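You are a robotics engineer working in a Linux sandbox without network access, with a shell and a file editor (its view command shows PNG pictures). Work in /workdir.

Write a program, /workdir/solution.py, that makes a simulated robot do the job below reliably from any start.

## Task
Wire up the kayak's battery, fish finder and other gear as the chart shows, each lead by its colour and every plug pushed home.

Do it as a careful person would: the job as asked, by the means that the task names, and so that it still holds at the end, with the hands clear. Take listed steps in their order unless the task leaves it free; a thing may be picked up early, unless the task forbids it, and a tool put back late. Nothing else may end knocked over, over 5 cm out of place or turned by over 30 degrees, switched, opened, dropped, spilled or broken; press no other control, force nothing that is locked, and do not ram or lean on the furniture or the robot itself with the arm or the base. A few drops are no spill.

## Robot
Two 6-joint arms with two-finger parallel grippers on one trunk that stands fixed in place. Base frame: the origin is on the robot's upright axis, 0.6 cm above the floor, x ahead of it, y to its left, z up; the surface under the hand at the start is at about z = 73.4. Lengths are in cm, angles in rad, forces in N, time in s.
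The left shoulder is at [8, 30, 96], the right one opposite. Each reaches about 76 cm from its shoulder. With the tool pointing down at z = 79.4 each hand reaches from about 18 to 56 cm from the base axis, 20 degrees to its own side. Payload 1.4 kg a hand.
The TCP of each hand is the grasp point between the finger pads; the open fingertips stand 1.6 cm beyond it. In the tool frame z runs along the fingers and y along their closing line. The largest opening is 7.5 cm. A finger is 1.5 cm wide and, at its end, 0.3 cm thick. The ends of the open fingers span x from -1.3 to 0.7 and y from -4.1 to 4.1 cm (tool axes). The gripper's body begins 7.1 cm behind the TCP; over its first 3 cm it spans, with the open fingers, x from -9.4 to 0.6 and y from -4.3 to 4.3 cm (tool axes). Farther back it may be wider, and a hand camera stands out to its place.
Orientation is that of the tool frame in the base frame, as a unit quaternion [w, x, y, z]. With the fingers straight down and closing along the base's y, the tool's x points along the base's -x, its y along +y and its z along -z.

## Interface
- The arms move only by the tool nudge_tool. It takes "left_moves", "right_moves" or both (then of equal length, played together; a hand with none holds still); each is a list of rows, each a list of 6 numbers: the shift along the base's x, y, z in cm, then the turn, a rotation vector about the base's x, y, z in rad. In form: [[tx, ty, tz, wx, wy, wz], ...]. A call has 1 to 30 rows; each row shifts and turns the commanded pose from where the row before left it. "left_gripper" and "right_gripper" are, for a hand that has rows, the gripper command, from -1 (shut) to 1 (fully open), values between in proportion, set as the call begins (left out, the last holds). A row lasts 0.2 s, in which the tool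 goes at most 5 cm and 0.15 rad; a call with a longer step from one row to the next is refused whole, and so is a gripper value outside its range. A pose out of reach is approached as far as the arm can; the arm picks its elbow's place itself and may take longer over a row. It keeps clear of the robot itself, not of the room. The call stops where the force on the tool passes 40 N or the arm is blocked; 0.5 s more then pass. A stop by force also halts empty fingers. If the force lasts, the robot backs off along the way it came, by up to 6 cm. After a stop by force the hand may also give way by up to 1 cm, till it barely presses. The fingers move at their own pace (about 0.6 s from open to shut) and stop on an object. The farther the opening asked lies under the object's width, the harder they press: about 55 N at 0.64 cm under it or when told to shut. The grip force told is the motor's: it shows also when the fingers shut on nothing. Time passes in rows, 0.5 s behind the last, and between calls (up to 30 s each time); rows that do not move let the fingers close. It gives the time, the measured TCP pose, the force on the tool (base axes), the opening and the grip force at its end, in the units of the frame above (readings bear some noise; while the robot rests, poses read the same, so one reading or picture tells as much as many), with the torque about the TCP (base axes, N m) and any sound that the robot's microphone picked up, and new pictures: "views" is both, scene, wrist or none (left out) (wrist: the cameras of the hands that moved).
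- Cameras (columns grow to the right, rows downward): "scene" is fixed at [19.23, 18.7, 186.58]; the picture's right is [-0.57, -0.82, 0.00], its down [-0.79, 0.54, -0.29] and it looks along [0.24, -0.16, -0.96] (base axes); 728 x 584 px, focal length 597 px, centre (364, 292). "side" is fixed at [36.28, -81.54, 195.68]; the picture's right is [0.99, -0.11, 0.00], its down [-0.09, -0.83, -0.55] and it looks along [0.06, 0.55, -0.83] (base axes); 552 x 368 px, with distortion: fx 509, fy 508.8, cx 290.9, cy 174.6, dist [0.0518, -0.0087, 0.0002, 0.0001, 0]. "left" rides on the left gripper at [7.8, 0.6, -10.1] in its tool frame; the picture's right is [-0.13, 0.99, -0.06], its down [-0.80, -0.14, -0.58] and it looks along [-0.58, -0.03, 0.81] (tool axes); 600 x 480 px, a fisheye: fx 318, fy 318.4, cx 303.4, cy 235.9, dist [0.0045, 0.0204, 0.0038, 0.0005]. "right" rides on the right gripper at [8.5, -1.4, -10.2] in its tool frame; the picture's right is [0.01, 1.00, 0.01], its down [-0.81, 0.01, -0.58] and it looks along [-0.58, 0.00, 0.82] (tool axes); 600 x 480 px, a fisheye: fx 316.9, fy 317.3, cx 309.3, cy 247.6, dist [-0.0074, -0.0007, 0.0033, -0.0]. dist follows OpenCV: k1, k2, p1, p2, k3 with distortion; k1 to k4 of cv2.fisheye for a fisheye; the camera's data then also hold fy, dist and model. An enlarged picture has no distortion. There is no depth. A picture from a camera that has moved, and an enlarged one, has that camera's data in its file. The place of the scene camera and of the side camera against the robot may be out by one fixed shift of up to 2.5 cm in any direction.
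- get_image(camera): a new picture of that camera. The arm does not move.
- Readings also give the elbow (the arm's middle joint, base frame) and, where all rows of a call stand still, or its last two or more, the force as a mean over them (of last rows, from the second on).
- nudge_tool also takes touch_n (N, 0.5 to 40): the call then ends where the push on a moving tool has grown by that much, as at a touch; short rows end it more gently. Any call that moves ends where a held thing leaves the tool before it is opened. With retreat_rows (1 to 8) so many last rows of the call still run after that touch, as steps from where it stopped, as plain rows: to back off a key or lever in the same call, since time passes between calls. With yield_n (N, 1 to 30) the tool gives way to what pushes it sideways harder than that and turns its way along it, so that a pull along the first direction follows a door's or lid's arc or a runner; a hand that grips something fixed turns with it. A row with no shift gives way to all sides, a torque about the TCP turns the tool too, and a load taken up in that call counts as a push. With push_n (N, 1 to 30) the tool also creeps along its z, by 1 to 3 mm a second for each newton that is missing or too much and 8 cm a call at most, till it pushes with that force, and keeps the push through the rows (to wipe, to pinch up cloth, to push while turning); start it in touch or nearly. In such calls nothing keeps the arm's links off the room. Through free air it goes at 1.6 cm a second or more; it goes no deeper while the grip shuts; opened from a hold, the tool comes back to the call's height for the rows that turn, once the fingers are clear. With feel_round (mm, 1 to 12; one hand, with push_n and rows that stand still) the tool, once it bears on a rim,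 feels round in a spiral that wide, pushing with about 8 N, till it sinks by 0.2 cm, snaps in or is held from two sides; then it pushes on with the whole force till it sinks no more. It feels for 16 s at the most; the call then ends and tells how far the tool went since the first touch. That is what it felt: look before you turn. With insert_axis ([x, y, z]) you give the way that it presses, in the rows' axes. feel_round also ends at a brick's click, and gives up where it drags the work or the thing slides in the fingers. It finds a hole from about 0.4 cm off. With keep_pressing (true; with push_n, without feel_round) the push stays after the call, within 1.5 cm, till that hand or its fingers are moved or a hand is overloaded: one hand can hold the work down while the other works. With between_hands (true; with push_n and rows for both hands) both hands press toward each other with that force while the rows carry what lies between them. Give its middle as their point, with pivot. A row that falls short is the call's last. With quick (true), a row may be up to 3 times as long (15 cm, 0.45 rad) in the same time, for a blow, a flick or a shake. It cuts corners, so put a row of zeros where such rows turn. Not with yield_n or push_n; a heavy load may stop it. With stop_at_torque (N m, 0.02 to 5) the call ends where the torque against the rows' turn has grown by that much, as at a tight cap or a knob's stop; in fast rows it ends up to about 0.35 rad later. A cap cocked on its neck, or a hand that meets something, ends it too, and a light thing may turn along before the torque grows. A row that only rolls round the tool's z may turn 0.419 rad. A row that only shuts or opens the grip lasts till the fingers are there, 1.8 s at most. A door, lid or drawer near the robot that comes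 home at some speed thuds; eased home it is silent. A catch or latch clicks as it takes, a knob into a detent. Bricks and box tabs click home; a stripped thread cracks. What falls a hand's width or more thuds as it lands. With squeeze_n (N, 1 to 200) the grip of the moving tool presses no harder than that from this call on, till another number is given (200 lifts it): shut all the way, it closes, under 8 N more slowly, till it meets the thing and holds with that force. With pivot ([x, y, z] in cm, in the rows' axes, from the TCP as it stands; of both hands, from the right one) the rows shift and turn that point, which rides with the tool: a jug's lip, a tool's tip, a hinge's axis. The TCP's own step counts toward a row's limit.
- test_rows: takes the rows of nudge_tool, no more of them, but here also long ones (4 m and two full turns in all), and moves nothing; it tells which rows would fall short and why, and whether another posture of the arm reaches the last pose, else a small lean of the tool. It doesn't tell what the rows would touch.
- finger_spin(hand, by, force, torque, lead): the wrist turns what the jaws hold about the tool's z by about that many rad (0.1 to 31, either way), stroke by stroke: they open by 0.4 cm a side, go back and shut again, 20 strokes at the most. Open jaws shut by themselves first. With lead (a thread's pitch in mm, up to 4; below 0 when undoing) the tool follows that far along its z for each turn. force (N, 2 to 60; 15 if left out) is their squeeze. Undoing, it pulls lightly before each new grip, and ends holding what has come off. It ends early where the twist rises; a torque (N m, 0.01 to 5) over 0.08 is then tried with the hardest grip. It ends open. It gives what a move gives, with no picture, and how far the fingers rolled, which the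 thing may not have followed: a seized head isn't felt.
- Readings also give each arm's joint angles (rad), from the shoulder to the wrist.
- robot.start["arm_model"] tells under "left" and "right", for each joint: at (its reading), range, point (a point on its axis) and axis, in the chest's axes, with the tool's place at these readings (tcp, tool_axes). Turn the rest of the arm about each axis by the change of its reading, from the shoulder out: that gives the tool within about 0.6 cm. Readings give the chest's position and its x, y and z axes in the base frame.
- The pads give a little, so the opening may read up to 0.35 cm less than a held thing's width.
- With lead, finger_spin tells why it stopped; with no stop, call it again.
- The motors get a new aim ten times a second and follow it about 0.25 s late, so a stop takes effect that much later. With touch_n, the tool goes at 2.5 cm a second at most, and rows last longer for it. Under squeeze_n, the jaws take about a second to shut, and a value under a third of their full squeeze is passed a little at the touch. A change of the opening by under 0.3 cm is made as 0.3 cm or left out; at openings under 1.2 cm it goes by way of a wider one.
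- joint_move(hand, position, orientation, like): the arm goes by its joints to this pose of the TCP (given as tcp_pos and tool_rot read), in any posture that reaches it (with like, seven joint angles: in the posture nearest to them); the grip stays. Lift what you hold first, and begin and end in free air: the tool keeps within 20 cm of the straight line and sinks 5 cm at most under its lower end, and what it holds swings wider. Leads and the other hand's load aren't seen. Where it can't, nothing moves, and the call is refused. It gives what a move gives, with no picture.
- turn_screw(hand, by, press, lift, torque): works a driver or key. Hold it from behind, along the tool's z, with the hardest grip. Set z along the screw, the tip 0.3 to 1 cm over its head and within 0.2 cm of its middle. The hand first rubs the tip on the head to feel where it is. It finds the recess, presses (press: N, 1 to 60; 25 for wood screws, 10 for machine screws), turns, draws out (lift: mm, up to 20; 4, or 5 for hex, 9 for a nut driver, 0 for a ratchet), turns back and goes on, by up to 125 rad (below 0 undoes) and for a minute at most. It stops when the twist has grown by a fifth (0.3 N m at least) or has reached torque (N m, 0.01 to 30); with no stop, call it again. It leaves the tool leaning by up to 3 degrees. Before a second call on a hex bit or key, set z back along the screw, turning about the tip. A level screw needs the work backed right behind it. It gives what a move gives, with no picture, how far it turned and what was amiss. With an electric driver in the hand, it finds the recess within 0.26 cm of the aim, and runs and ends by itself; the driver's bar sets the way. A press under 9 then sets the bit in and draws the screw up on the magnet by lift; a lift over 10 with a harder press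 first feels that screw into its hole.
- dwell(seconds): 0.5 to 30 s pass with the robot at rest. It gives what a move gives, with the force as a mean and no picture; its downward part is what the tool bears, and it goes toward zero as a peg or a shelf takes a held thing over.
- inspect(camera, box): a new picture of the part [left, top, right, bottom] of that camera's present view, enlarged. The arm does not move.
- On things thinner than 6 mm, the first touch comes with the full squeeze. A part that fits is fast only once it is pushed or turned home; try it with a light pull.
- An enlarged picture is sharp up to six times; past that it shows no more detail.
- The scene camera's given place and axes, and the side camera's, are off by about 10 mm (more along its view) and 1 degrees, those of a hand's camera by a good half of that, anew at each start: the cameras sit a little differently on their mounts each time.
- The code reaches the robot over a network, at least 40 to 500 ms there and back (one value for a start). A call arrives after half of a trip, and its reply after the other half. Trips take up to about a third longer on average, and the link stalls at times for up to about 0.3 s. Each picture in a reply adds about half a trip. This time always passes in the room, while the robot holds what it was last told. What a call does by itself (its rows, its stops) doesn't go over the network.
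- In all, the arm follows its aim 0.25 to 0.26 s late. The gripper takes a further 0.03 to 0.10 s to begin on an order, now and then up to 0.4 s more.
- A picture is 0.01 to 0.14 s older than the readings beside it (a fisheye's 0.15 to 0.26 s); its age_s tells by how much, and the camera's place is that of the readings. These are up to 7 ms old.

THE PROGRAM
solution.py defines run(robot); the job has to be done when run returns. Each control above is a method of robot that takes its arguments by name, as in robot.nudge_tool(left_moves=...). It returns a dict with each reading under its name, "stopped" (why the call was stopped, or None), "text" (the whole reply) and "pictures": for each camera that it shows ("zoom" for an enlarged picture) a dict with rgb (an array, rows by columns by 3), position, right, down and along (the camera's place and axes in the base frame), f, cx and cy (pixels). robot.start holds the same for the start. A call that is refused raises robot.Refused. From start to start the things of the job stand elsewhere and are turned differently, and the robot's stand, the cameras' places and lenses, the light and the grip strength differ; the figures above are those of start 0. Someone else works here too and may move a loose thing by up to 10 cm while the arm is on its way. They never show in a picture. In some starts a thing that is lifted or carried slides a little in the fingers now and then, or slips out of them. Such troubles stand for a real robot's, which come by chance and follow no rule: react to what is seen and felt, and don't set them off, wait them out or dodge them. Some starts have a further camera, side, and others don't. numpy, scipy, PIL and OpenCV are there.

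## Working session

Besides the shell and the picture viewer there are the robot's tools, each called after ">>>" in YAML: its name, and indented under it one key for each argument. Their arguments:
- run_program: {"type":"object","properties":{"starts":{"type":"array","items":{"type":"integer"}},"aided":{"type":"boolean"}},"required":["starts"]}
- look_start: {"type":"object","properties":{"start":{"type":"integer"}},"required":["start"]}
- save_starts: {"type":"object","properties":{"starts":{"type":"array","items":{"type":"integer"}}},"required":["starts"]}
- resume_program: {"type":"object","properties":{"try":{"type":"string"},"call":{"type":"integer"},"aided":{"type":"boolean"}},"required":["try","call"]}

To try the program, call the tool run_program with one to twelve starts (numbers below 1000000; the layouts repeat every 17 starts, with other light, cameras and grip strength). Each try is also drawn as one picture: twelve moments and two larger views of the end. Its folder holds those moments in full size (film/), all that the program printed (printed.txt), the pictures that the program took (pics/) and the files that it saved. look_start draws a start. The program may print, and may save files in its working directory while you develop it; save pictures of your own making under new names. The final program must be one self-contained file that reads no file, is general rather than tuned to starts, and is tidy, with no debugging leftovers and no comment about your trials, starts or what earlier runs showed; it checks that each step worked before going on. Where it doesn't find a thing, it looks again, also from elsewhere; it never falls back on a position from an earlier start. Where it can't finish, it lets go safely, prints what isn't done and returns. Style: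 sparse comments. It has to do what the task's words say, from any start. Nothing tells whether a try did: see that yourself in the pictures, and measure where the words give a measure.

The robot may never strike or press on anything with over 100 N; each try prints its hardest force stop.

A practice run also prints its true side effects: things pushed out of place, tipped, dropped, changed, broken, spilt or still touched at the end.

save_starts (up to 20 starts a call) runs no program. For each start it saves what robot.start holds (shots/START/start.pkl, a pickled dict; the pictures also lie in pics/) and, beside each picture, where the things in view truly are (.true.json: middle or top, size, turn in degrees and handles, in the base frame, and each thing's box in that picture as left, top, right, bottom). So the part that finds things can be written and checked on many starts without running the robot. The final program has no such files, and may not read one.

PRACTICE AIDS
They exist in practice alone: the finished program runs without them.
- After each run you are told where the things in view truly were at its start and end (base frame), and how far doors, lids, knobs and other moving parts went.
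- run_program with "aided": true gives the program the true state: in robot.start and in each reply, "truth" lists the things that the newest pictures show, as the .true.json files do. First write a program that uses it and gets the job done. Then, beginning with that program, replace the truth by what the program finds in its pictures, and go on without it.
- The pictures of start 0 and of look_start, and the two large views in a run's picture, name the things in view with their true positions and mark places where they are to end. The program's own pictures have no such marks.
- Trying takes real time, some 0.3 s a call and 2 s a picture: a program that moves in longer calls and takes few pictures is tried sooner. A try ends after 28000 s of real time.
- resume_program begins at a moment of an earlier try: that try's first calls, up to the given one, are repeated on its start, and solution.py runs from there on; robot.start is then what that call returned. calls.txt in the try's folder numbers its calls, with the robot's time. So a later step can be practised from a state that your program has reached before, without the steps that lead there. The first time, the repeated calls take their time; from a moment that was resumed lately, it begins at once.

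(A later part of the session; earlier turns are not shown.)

>>> run_program:
  starts: [59,60,61,62,63,64,65,66,67,68,69,70]

```text
start 59: the program ran to its end; ended at 809 s after 450 calls; force stops 0; side effects: none; picture: runs/028_start59/film.png
truly, at the start (base frame, cm): white lead middle [28.4, -0.6, 74.3]; white plug middle [29.3, 29.1, 74.7], turned -38.0 degrees; white plug middle [26.3, -30.2, 74.7], turned -13.0 degrees; blue lead middle [31.1, -20.9, 74.3]; blue plug middle [36.8, -1.1, 74.7], turned -30.0 degrees; blue plug middle [25.5, -40.6, 74.7], turned 175.0 degrees; yellow lead middle [45.5, 27.4, 74.3]; yellow plug middle [51.1, 42.2, 74.7], turned -64.0 degrees; yellow plug middle [46.8, 11.3, 74.7], turned -174.0 degrees; green lead middle [44.4, -20.8, 74.3]; green plug middle [46.8, -5.5, 74.7], turned -139.0 degrees; green plug middle [36.4, -34.2, 74.7], turned -44.0 degrees; red lead middle [43.2, 21.1, 74.7]; red plug middle [37.0, 34.5, 74.7], turned -12.0 degrees; red plug middle [42.2, 6.8, 74.8], turned -147.0 degrees; kayak battery middle [55.9, -2.7, 82.7], turned -85.0 degrees
truly, at the end (base frame, cm): white lead middle [33.3, -19.9, 75.8]; white plug middle [47.9, -1.0, 78.3], turned 19.0 degrees; white plug middle [44.0, -39.2, 78.3], turned -158.0 degrees; blue lead middle [37.7, -17.9, 76.7]; blue plug middle [48.3, -5.7, 78.3], turned -31.0 degrees; blue plug middle [44.9, -31.3, 78.3], turned -175.0 degrees; yellow lead middle [41.2, 26.9, 76.9]; yellow plug middle [50.4, 31.0, 78.3], turned 7.0 degrees; yellow plug middle [49.2, 20.7, 78.3], turned -95.0 degrees; green lead middle [39.1, -14.6, 76.6]; green plug middle [48.6, -10.3, 78.3], turned 1.0 degrees; green plug middle [45.8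, -21.8, 78.2], turned -104.0 degrees; red lead middle [43.1, 14.1, 77.9]; red plug middle [48.8, 15.5, 78.3], turned 54.0 degrees; red plug middle [47.4, 3.8, 78.3], turned 148.0 degrees; kayak battery middle [56.0, -2.7, 82.7], turned -85.0 degrees

start 60: the program ran to its end; ended at 2982 s after 1411 calls; force stops 0; side effects: none; picture: runs/028_start60/film.png
truly, at the start (base frame, cm): white lead middle [28.5, 12.4, 74.0]; white plug middle [27.4, 42.6, 74.4], turned 6.0 degrees; white plug middle [29.6, -17.7, 74.4], turned 13.0 degrees; blue lead middle [32.2, -17.2, 74.0]; blue plug middle [36.2, 3.0, 74.4], turned -10.0 degrees; blue plug middle [27.3, -37.3, 74.4], turned 157.0 degrees; yellow lead middle [34.7, 19.3, 74.4]; yellow plug middle [30.4, 35.0, 74.5], turned -164.0 degrees; yellow plug middle [41.0, 6.5, 74.5], turned 5.0 degrees; green lead middle [40.5, -32.1, 74.0]; green plug middle [35.0, -18.0, 74.4], turned -171.0 degrees; green plug middle [52.3, -42.4, 74.5], turned 144.0 degrees; red lead middle [40.8, 29.3, 74.0]; red plug middle [36.5, 45.2, 74.4], turned -165.0 degrees; red plug middle [45.0, 13.2, 74.4], turned 23.0 degrees; kayak battery middle [53.5, 4.3, 82.8], turned -93.0 degrees
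truly, at the end (base frame, cm): white lead middle [28.5, 11.9, 71.2]; white plug middle [32.5, 10.4, 74.5], turned 164.0 degrees; white plug middle [21.1, 7.1, 53.5], turned -173.0 degrees; blue lead middle [35.7, -11.0, 77.1]; blue plug middle [41.6, 3.3, 78.2], turned -34.0 degrees; blue plug middle [43.6, -25.9, 78.2], turned 93.0 degrees; yellow lead middle [40.8, 26.5, 77.8]; yellow plug middle [46.7, 36.4, 78.2], turned 87.0 degrees; yellow plug middle [46.1, 26.1, 78.2], turned 93.0 degrees; green lead middle [35.5, -7.7, 77.5]; green plug middle [41.2, -1.4, 78.2], turned 56.0 degrees; green plug middle [44.1, -16.4, 78.2], turned 161.0 degrees; red lead middle [38.8, 22.1, 77.2]; red plug middle [45.9, 20.7, 78.2], turned -86.0 degrees; red plug middle [42.2, 13.2, 78.2], turned -92.0 degrees; kayak battery middle [50.1, 5.3, 82.8], turned -94.0 degrees

start 61: the program ran to its end; ended at 1030 s after 528 calls; force stops 0; side effects: none; picture: runs/028_start61/film.png
truly, at the start (base frame, cm): white lead middle [41.1, -9.0, 74.2]; white plug middle [48.5, 20.2, 74.7], turned -8.0 degrees; white plug middle [33.6, -38.2, 74.7], turned 169.0 degrees; blue lead middle [41.1, -25.9, 74.4]; blue plug middle [36.1, -6.3, 74.7], turned -131.0 degrees; blue plug middle [44.6, -45.7, 74.7], turned 8.0 degrees; yellow lead middle [35.3, 29.5, 74.2]; yellow plug middle [36.8, 45.8, 74.7], turned -149.0 degrees; yellow plug middle [36.6, 13.1, 74.7], turned -137.0 degrees; green lead middle [46.2, -23.3, 74.2]; green plug middle [44.4, -7.3, 74.7], turned 19.0 degrees; green plug middle [49.0, -39.2, 74.7], turned 179.0 degrees; red lead middle [36.8, 30.2, 74.5]; red plug middle [41.7, 44.3, 74.7], turned -133.0 degrees; red plug middle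 [42.4, 15.7, 74.7], turned 54.0 degrees; kayak battery middle [57.2, 3.4, 83.0], turned -76.0 degrees
truly, at the end (base frame, cm): white lead middle [35.8, -15.9, 75.8]; white plug middle [48.5, 3.9, 78.4], turned -10.0 degrees; white plug middle [48.8, -34.4, 78.4], turned 163.0 degrees; blue lead middle [40.1, -13.8, 77.5]; blue plug middle [49.7, -0.9, 78.4], turned -76.0 degrees; blue plug middle [49.2, -26.4, 78.4], turned -93.0 degrees; yellow lead middle [44.3, 31.9, 77.1]; yellow plug middle [53.4, 36.0, 78.4], turned -17.0 degrees; yellow plug middle [52.7, 25.7, 78.5], turned -59.0 degrees; green lead middle [42.3, -10.9, 76.7]; green plug middle [50.8, -5.6, 78.4], turned 96.0 degrees; green plug middle [50.0, -17.0, 78.4], turned -94.0 degrees; red lead middle [41.6, 15.0, 77.2]; red plug middle [52.3, 20.2, 78.4], turned -89.0 degrees; red plug middle [47.4, 8.7, 78.5], turned 136.0 degrees; kayak battery middle [57.2, 3.4, 83.0], turned -76.0 degrees

start 62: the program ran to its end; ended at 722 s after 410 calls; force stops 0; side effects: none; picture: runs/028_start62/film.png
truly, at the start (base frame, cm): white lead middle [33.5, -6.2, 74.4]; white plug middle [41.9, 21.8, 74.8], turned -180.0 degrees; white plug middle [26.7, -34.9, 74.8], turned 105.0 degrees; blue lead middle [35.4, -31.9, 74.5]; blue plug middle [39.8, -11.8, 74.8], turned 133.0 degrees; blue plug middle [29.5, -51.5, 74.8], turned -137.0 degrees; yellow lead middle [45.0, 27.5, 74.4]; yellow plug middle [49.0, 43.1, 74.8], turned -149.0 degrees; yellow plug middle [43.8, 11.2, 74.8], turned -9.0 degrees; green lead middle [37.1, -35.8, 74.4]; green plug middle [33.3, -20.2, 74.8], turned 176.0 degrees; green plug middle [37.5, -51.8, 74.8], turned -93.0 degrees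; red lead middle [30.9, 18.1, 74.4]; red plug middle [37.1, 33.1, 74.8], turned -72.0 degrees; red plug middle [29.2, 1.6, 74.8], turned 176.0 degrees; kayak battery middle [54.3, -7.1, 83.2], turned -99.0 degrees
truly, at the end (base frame, cm): white lead middle [32.5, -22.0, 75.8]; white plug middle [46.4, -3.4, 78.6], turned 33.0 degrees; white plug middle [42.5, -43.0, 78.5], turned 160.0 degrees; blue lead middle [36.0, -20.5, 76.7]; blue plug middle [45.6, -8.3, 78.6], turned -6.0 degrees; blue plug middle [43.0, -35.0, 78.6], turned 155.0 degrees; yellow lead middle [37.6, 23.5, 77.5]; yellow plug middle [46.6, 27.4, 78.7], turned 108.0 degrees; yellow plug middle [46.0, 17.2, 78.6], turned 112.0 degrees; green lead middle [36.1, -17.8, 77.5]; green plug middle [44.8, -13.1, 78.6], turned 40.0 degrees; green plug middle [43.6, -25.5, 78.6], turned -180.0 degrees; red lead middle [37.5, 7.3, 77.3]; red plug middle [45.6, 11.6, 78.7], turned -118.0 degrees; red plug middle [47.0, 1.6, 78.6], turned 161.0 degrees; kayak battery middle [54.3, -7.1, 83.2], turned -99.0 degrees

start 63: the program ran to its end; ended at 1078 s after 561 calls; force stops 0; side effects: none; picture: runs/028_start63/film.png
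truly, at the start (base frame, cm): white lead middle [44.4, 9.9, 73.8]; white plug middle [50.5, 39.3, 74.2], turned 157.0 degrees; white plug middle [36.8, -19.2, 74.2], turned -108.0 degrees; blue lead middle [38.5, -13.4, 73.8]; blue plug middle [39.3, 6.1, 74.2], turned -27.0 degrees; blue plug middle [40.9, -32.5, 74.2], turned -32.0 degrees; yellow lead middle [45.1, 31.9, 73.8]; yellow plug middle [40.1, 47.5, 74.2], turned -6.0 degrees; yellow plug middle [44.2, 16.0, 74.2], turned 171.0 degrees; green lead middle [44.5, -22.8, 73.8]; green plug middle [43.5, -7.1, 74.2], turned -52.0 degrees; green plug middle [49.7, -38.0, 74.2], turned -156.0 degrees; red lead middle [53.2, 30.8, 73.8]; red plug middle [54.8, 47.1, 74.2], turned -28.0 degrees; red plug middle [52.3, 14.3, 74.2], turned -176.0 degrees; kayak battery middle [64.5, 8.1, 82.4], turned -80.0 degrees
truly, at the end (base frame, cm): white lead middle [42.8, -7.2, 75.7]; white plug middle [56.0, 9.0, 77.9], turned -134.0 degrees; white plug middle [52.1, -29.4, 77.9], turned -94.0 degrees; blue lead middle [46.4, -9.8, 76.6]; blue plug middle [56.8, 4.2, 77.9], turned 41.0 degrees; blue plug middle [52.4, -21.4, 77.9], turned 123.0 degrees; yellow lead middle [46.3, 36.6, 76.6]; yellow plug middle [55.4, 41.0, 77.9], turned -77.0 degrees; yellow plug middle [54.8, 30.8, 77.9], turned 158.0 degrees; green lead middle [47.4, -5.0, 76.1]; green plug middle [57.7, -0.5, 77.9], turned 28.0 degrees; green plug middle [53.0, -12.0, 77.9], turned 113.0 degrees; red lead middle [46.2, 20.0, 76.7]; red plug middle [54.5, 25.3, 77.9], turned 60.0 degrees; red plug middle [55.0, 13.9, 77.9], turned 154.0 degrees; kayak battery middle [64.5, 8.1, 82.4], turned -80.0 degrees

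start 64: the program ran to its end; ended at 831 s after 429 calls; force stops 0; side effects: none; picture: runs/028_start64/film.png
truly, at the start (base frame, cm): white lead middle [30.2, -6.7, 74.3]; white plug middle [31.2, 22.0, 74.7], turned -167.0 degrees; white plug middle [24.0, -35.8, 74.7], turned -143.0 degrees; blue lead middle [38.2, -29.1, 74.5]; blue plug middle [33.6, -9.2, 74.7], turned 31.0 degrees; blue plug middle [38.4, -49.5, 74.7], turned -176.0 degrees; yellow lead middle [40.8, 10.4, 74.3]; yellow plug middle [40.8, 27.0, 74.7], turned -38.0 degrees; yellow plug middle [40.9, -6.2, 74.7], turned -148.0 degrees; green lead middle [40.8, -22.5, 74.4]; green plug middle [38.7, -6.8, 74.7], turned -50.0 degrees; green plug middle [38.1, -37.7, 74.8], turned -113.0 degrees; red lead middle [46.4, 18.5, 74.4]; red plug middle [49.5, 34.4, 74.7], turned -117.0 degrees; red plug middle [43.4, 2.3, 74.7], turned -79.0 degrees; kayak battery middle [56.1, -4.2, 82.8], turned -84.0 degrees
truly, at the end (base frame, cm): white lead middle [33.7, -22.0, 75.8]; white plug middle [47.8, -2.7, 78.4], turned -6.0 degrees; white plug middle [43.9, -43.0, 78.4], turned 138.0 degrees; blue lead middle [38.2, -21.0, 76.8]; blue plug middle [48.3, -7.4, 78.4], turned 9.0 degrees; blue plug middle [44.7, -35.0, 78.4], turned 89.0 degrees; yellow lead middle [41.8, 23.4, 77.3]; yellow plug middle [51.1, 27.1, 78.4], turned -19.0 degrees; yellow plug middle [49.8, 16.9, 78.5], turned -88.0 degrees; green lead middle [39.1, -18.0, 77.1]; green plug middle [48.8, -12.1, 78.4], turned 31.0 degrees; green plug middle [45.7, -25.6, 78.4], turned 79.0 degrees; red lead middle [39.9, 8.1, 76.8]; red plug middle [49.3, 11.5, 78.4], turned -21.0 degrees; red plug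 middle [47.3, 2.1, 78.4], turned 101.0 degrees; kayak battery middle [56.1, -4.2, 82.8], turned -84.0 degrees

start 65: the program ran to its end; ended at 1046 s after 509 calls; force stops 0; side effects: none; picture: runs/028_start65/film.png
truly, at the start (base frame, cm): white lead middle [41.6, -6.7, 75.1]; white plug middle [49.0, 22.4, 75.4], turned -105.0 degrees; white plug middle [35.5, -36.1, 75.4], turned -102.0 degrees; blue lead middle [37.0, -23.0, 75.2]; blue plug middle [35.4, -2.5, 75.3], turned -3.0 degrees; blue plug middle [38.2, -43.4, 75.3], turned -176.0 degrees; yellow lead middle [40.4, 31.5, 75.0]; yellow plug middle [42.2, 48.0, 75.3], turned -53.0 degrees; yellow plug middle [37.2, 15.3, 75.3], turned -166.0 degrees; green lead middle [47.2, -29.4, 75.0]; green plug middle [46.1, -13.5, 75.3], turned -76.0 degrees; green plug middle [47.6, -45.5, 75.3], turned 87.0 degrees; red lead middle [47.0, 22.0, 75.0]; red plug middle [44.8, 38.4, 75.3], turned -103.0 degrees; red plug middle [46.6, 5.5, 75.3], turned -34.0 degrees; kayak battery middle [58.4, 3.2, 83.4], turned -74.0 degrees
truly, at the end (base frame, cm): white lead middle [39.1, -19.2, 76.3]; white plug middle [50.5, 2.9, 78.9], turned 0.0 degrees; white plug middle [51.6, -35.9, 79.0], turned 159.0 degrees; blue lead middle [42.9, -15.1, 77.0]; blue plug middle [51.9, -1.7, 78.9], turned -66.0 degrees; blue plug middle [51.4, -27.9, 78.9], turned -93.0 degrees; yellow lead middle [41.4, 29.5, 77.9]; yellow plug middle [50.2, 34.6, 79.1], turned 158.0 degrees; yellow plug middle [50.2, 24.2, 79.0], turned 104.0 degrees; green lead middle [44.2, -12.3, 78.0]; green plug middle [53.5, -6.1, 79.1], turned 157.0 degrees; green plug middle [51.3, -18.5, 79.0], turned -166.0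 degrees; red lead middle [41.2, 13.1, 77.7]; red plug middle [50.3, 18.9, 79.0], turned -26.0 degrees; red plug middle [48.9, 7.4, 79.0], turned -74.0 degrees; kayak battery middle [58.9, 3.2, 83.4], turned -71.0 degrees

start 66: the program ran to its end; ended at 1035 s after 538 calls; force stops 0; side effects: white lead a on the floor; white lead b on the floor; red lead a on the floor; red lead b on the floor; picture: runs/028_start66/film.png
truly, at the start (base frame, cm): white lead middle [27.9, 4.4, 74.4]; white plug middle [25.5, 33.9, 74.6], turned 4.0 degrees; white plug middle [24.1, -24.6, 74.6], turned 161.0 degrees; blue lead middle [33.1, -28.8, 74.2]; blue plug middle [35.2, -8.3, 74.5], turned -4.0 degrees; blue plug middle [31.1, -49.2, 74.5], turned 124.0 degrees; yellow lead middle [39.8, 27.7, 74.2]; yellow plug middle [35.5, 41.9, 74.5], turned -119.0 degrees; yellow plug middle [34.4, 13.0, 74.5], turned -119.0 degrees; green lead middle [34.1, -16.5, 74.4]; green plug middle [33.2, -1.6, 74.5], turned 87.0 degrees; green plug middle [29.4, -31.7, 74.6], turned -109.0 degrees; red lead middle [27.0, 15.6, 74.5]; red plug middle [27.1, 31.8, 74.6], turned -71.0 degrees; red plug middle [26.4, -0.6, 74.6], turned -169.0 degrees; kayak battery middle [55.6, 0.8, 82.4], turned -64.0 degrees
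truly, at the end (base frame, cm): white lead middle [21.4, -17.6, 3.2]; white plug middle [48.7, -13.5, 0.5], turned -81.0 degrees; white plug middle [-1.5, -30.8, 1.1], turned -122.0 degrees; blue lead middle [39.0, -18.4, 76.1]; blue plug middle [49.6, -4.7, 78.2], turned -77.0 degrees; blue plug middle [45.3, -31.4, 78.1], turned 156.0 degrees; yellow lead middle [38.3, 26.6, 76.9]; yellow plug middle [47.3, 31.0, 78.1], turned -3.0 degrees; yellow plug middle [46.5, 20.7, 78.2], turned 83.0 degrees; green lead middle [41.0, -14.9, 77.0]; green plug middle [51.6, -8.9, 78.1], turned 16.0 degrees; green plug middle [45.7, -21.9, 78.1], turned 89.0 degrees; red lead middle [34.7, -21.1, 0.5]; red plug middle [35.1, -37.4, 0.7], turned 174.0 degrees; red plug middle [34.4, -4.7, 0.6], turned 4.0 degrees

start 67: the program ran to its end; ended at 1274 s after 649 calls; force stops 0; side effects: none; picture: runs/028_start67/film.png
truly, at the start (base frame, cm): white lead middle [29.4, -14.7, 74.1]; white plug middle [32.5, 15.0, 74.4], turned 141.0 degrees; white plug middle [22.8, -43.5, 74.4], turned -21.0 degrees; blue lead middle [30.5, -18.8, 74.0]; blue plug middle [31.4, 1.9, 74.4], turned 174.0 degrees; blue plug middle [29.8, -39.4, 74.4], turned 113.0 degrees; yellow lead middle [41.9, 10.5, 74.3]; yellow plug middle [40.3, 26.8, 74.4], turned 12.0 degrees; yellow plug middle [38.4, -5.4, 74.4], turned 159.0 degrees; green lead middle [33.1, -31.6, 74.0]; green plug middle [34.5, -16.0, 74.4], turned -4.0 degrees; green plug middle [35.5, -47.4, 74.4], turned -168.0 degrees; red lead middle [45.1, 18.5, 74.2]; red plug middle [49.3, 34.6, 74.4], turned -20.0 degrees; red plug middle [40.7, 2.5, 74.5], turned -106.0 degrees; kayak battery middle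 [50.3, -7.4, 82.8], turned -94.0 degrees
truly, at the end (base frame, cm): white lead middle [29.1, -23.7, 75.5]; white plug middle [42.2, -4.3, 78.1], turned 27.0 degrees; white plug middle [41.2, -43.1, 78.2], turned -179.0 degrees; blue lead middle [33.4, -21.7, 77.1]; blue plug middle [41.8, -9.3, 78.2], turned 85.0 degrees; blue plug middle [42.0, -35.2, 78.2], turned 95.0 degrees; yellow lead middle [39.8, 23.9, 77.1]; yellow plug middle [48.8, 27.0, 78.2], turned -96.0 degrees; yellow plug middle [47.6, 16.8, 78.2], turned -98.0 degrees; green lead middle [34.0, -19.0, 77.3]; green plug middle [41.4, -14.0, 78.2], turned 63.0 degrees; green plug middle [43.0, -25.7, 78.2], turned 78.0 degrees; red lead middle [38.6, 10.2, 77.9]; red plug middle [46.9, 11.3, 78.1], turned 81.0 degrees; red plug middle [42.4, 0.7, 78.1], turned 88.0 degrees; kayak battery middle [50.3, -7.4, 82.8], turned -94.0 degrees

start 68: the program ran to its end; ended at 933 s after 446 calls; force stops 0; side effects: none; picture: runs/028_start68/film.png
truly, at the start (base frame, cm): white lead middle [32.9, -9.7, 73.6]; white plug middle [31.4, 19.4, 74.1], turned -4.0 degrees; white plug middle [40.8, -38.2, 74.1], turned -11.0 degrees; blue lead middle [44.2, -19.4, 73.7]; blue plug middle [44.4, 1.1, 74.1], turned 11.0 degrees; blue plug middle [42.5, -39.6, 74.1], turned -156.0 degrees; yellow lead middle [43.6, 24.0, 73.9]; yellow plug middle [48.4, 39.8, 74.1], turned -112.0 degrees; yellow plug middle [40.0, 7.9, 74.1], turned -18.0 degrees; green lead middle [46.0, -29.3, 73.9]; green plug middle [46.6, -14.4, 74.1], turned -102.0 degrees; green plug middle [48.2, -44.0, 74.1], turned -109.0 degrees; red lead middle [44.3, 31.5, 73.7]; red plug middle [42.8, 47.8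, 74.1], turned -84.0 degrees; red plug middle [47.8, 15.4, 74.1], turned 6.0 degrees; kayak battery middle [58.0, 7.6, 82.0], turned -85.0 degrees
truly, at the end (base frame, cm): white lead middle [40.4, -12.7, 75.1]; white plug middle [49.9, 9.2, 77.7], turned 2.0 degrees; white plug middle [53.6, -32.9, 77.7], turned -134.0 degrees; blue lead middle [44.0, -10.7, 76.5]; blue plug middle [50.3, 4.4, 77.7], turned -15.0 degrees; blue plug middle [53.3, -24.8, 77.7], turned 75.0 degrees; yellow lead middle [42.7, 30.4, 76.6]; yellow plug middle [50.3, 37.5, 77.8], turned 91.0 degrees; yellow plug middle [50.5, 27.1, 77.7], turned -86.0 degrees; green lead middle [44.4, -7.3, 76.3]; green plug middle [50.6, -0.2, 77.6], turned 11.0 degrees; green plug middle [53.0, -15.4, 77.7], turned 48.0 degrees; red lead middle [41.9, 19.8, 76.4]; red plug middle [50.8, 22.0, 77.7], turned 33.0 degrees; red plug middle [49.5, 13.9, 77.7], turned -86.0 degrees; kayak battery middle [58.0, 7.6, 82.0], turned -85.0 degrees

start 69: the program ran to its end; ended at 904 s after 430 calls; force stops 0; side effects: none; picture: runs/028_start69/film.png
truly, at the start (base frame, cm): white lead middle [46.5, -6.8, 74.1]; white plug middle [47.5, 22.4, 74.6], turned -19.0 degrees; white plug middle [46.5, -35.9, 74.6], turned -4.0 degrees; blue lead middle [37.5, -20.6, 74.2]; blue plug middle [39.1, 0.0, 74.6], turned 108.0 degrees; blue plug middle [36.2, -41.2, 74.6], turned -58.0 degrees; yellow lead middle [54.7, 32.5, 74.2]; yellow plug middle [59.8, 48.3, 74.6], turned -56.0 degrees; yellow plug middle [49.6, 16.6, 74.6], turned -178.0 degrees; green lead middle [38.6, -24.4, 74.4]; green plug middle [41.0, -8.7, 74.6], turned -157.0 degrees; green plug middle [40.3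, -40.4, 74.6], turned 16.0 degrees; red lead middle [45.4, 23.5, 74.2]; red plug middle [52.3, 38.1, 74.6], turned -141.0 degrees; red plug middle [40.8, 7.7, 74.6], turned 8.0 degrees; kayak battery middle [60.5, 3.0, 83.0], turned -111.0 degrees
truly, at the end (base frame, cm): white lead middle [40.7, -10.6, 75.8]; white plug middle [53.5, 8.3, 78.4], turned -25.0 degrees; white plug middle [49.5, -33.3, 78.5], turned 21.0 degrees; blue lead middle [43.4, -9.8, 77.6]; blue plug middle [51.7, 3.6, 78.4], turned -4.0 degrees; blue plug middle [50.2, -25.3, 78.4], turned -178.0 degrees; yellow lead middle [46.5, 33.0, 77.1]; yellow plug middle [55.7, 36.9, 78.4], turned 19.0 degrees; yellow plug middle [54.8, 26.7, 78.4], turned -96.0 degrees; green lead middle [42.7, -6.9, 77.0]; green plug middle [49.9, -1.0, 78.4], turned -47.0 degrees; green plug middle [51.0, -15.8, 78.5], turned -96.0 degrees; red lead middle [46.5, 20.2, 77.4]; red plug middle [54.3, 21.2, 78.5], turned 136.0 degrees; red plug middle [55.4, 13.0, 78.4], turned 132.0 degrees; kayak battery middle [60.5, 3.0, 83.0], turned -111.0 degrees

start 70: the program ran to its end; ended at 1018 s after 584 calls; force stops 0; side effects: none; picture: runs/028_start70/film.png
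truly, at the start (base frame, cm): white lead middle [37.1, 11.4, 74.7]; white plug middle [29.2, 40.4, 75.1], turned -1.0 degrees; white plug middle [45.0, -17.6, 75.1], turned 3.0 degrees; blue lead middle [36.7, -14.0, 74.7]; blue plug middle [32.2, 6.0, 75.1], turned 168.0 degrees; blue plug middle [39.5, -34.4, 75.1], turned 154.0 degrees; yellow lead middle [36.8, 30.5, 74.7]; yellow plug middle [37.9, 46.9, 75.1], turned -18.0 degrees; yellow plug middle [37.7, 14.0, 75.1], turned -148.0 degrees; green lead middle [47.7, -26.2, 74.7]; green plug middle [47.5, -10.2, 75.1], turned -23.0 degrees; green plug middle [48.3, -42.1, 75.1], turned 14.0 degrees; red lead middle [39.7, 22.8, 74.9]; red plug middle [42.5, 37.8, 75.1], turned -118.0 degrees; red plug middle [43.4, 7.8, 75.1], turned 27.0 degrees; kayak battery middle [54.9, -1.2, 83.1], turned -81.0 degrees
truly, at the end (base frame, cm): white lead middle [35.3, -18.6, 76.3]; white plug middle [46.5, -0.1, 78.7], turned -29.0 degrees; white plug middle [50.7, -35.1, 78.8], turned 0.0 degrees; blue lead middle [39.4, -16.9, 76.7]; blue plug middle [47.3, -4.8, 78.7], turned 29.0 degrees; blue plug middle [50.4, -27.1, 78.8], turned 90.0 degrees; yellow lead middle [38.3, 30.3, 78.0]; yellow plug middle [47.0, 35.3, 78.8], turned 96.0 degrees; yellow plug middle [47.2, 25.0, 78.9], turned -14.0 degrees; green lead middle [40.5, -14.2, 77.8]; green plug middle [48.0, -9.3, 78.7], turned -46.0 degrees; green plug middle [50.0, -17.6, 78.7], turned -87.0 degrees; red lead middle [38.6, 12.3, 77.9]; red plug middle [47.6, 19.7, 78.8], turned 111.0 degrees; red plug middle [45.8, 4.6, 78.8], turned 96.0 degrees; kayak battery middle [54.9, -1.2, 83.1], turned -81.0 degrees
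```

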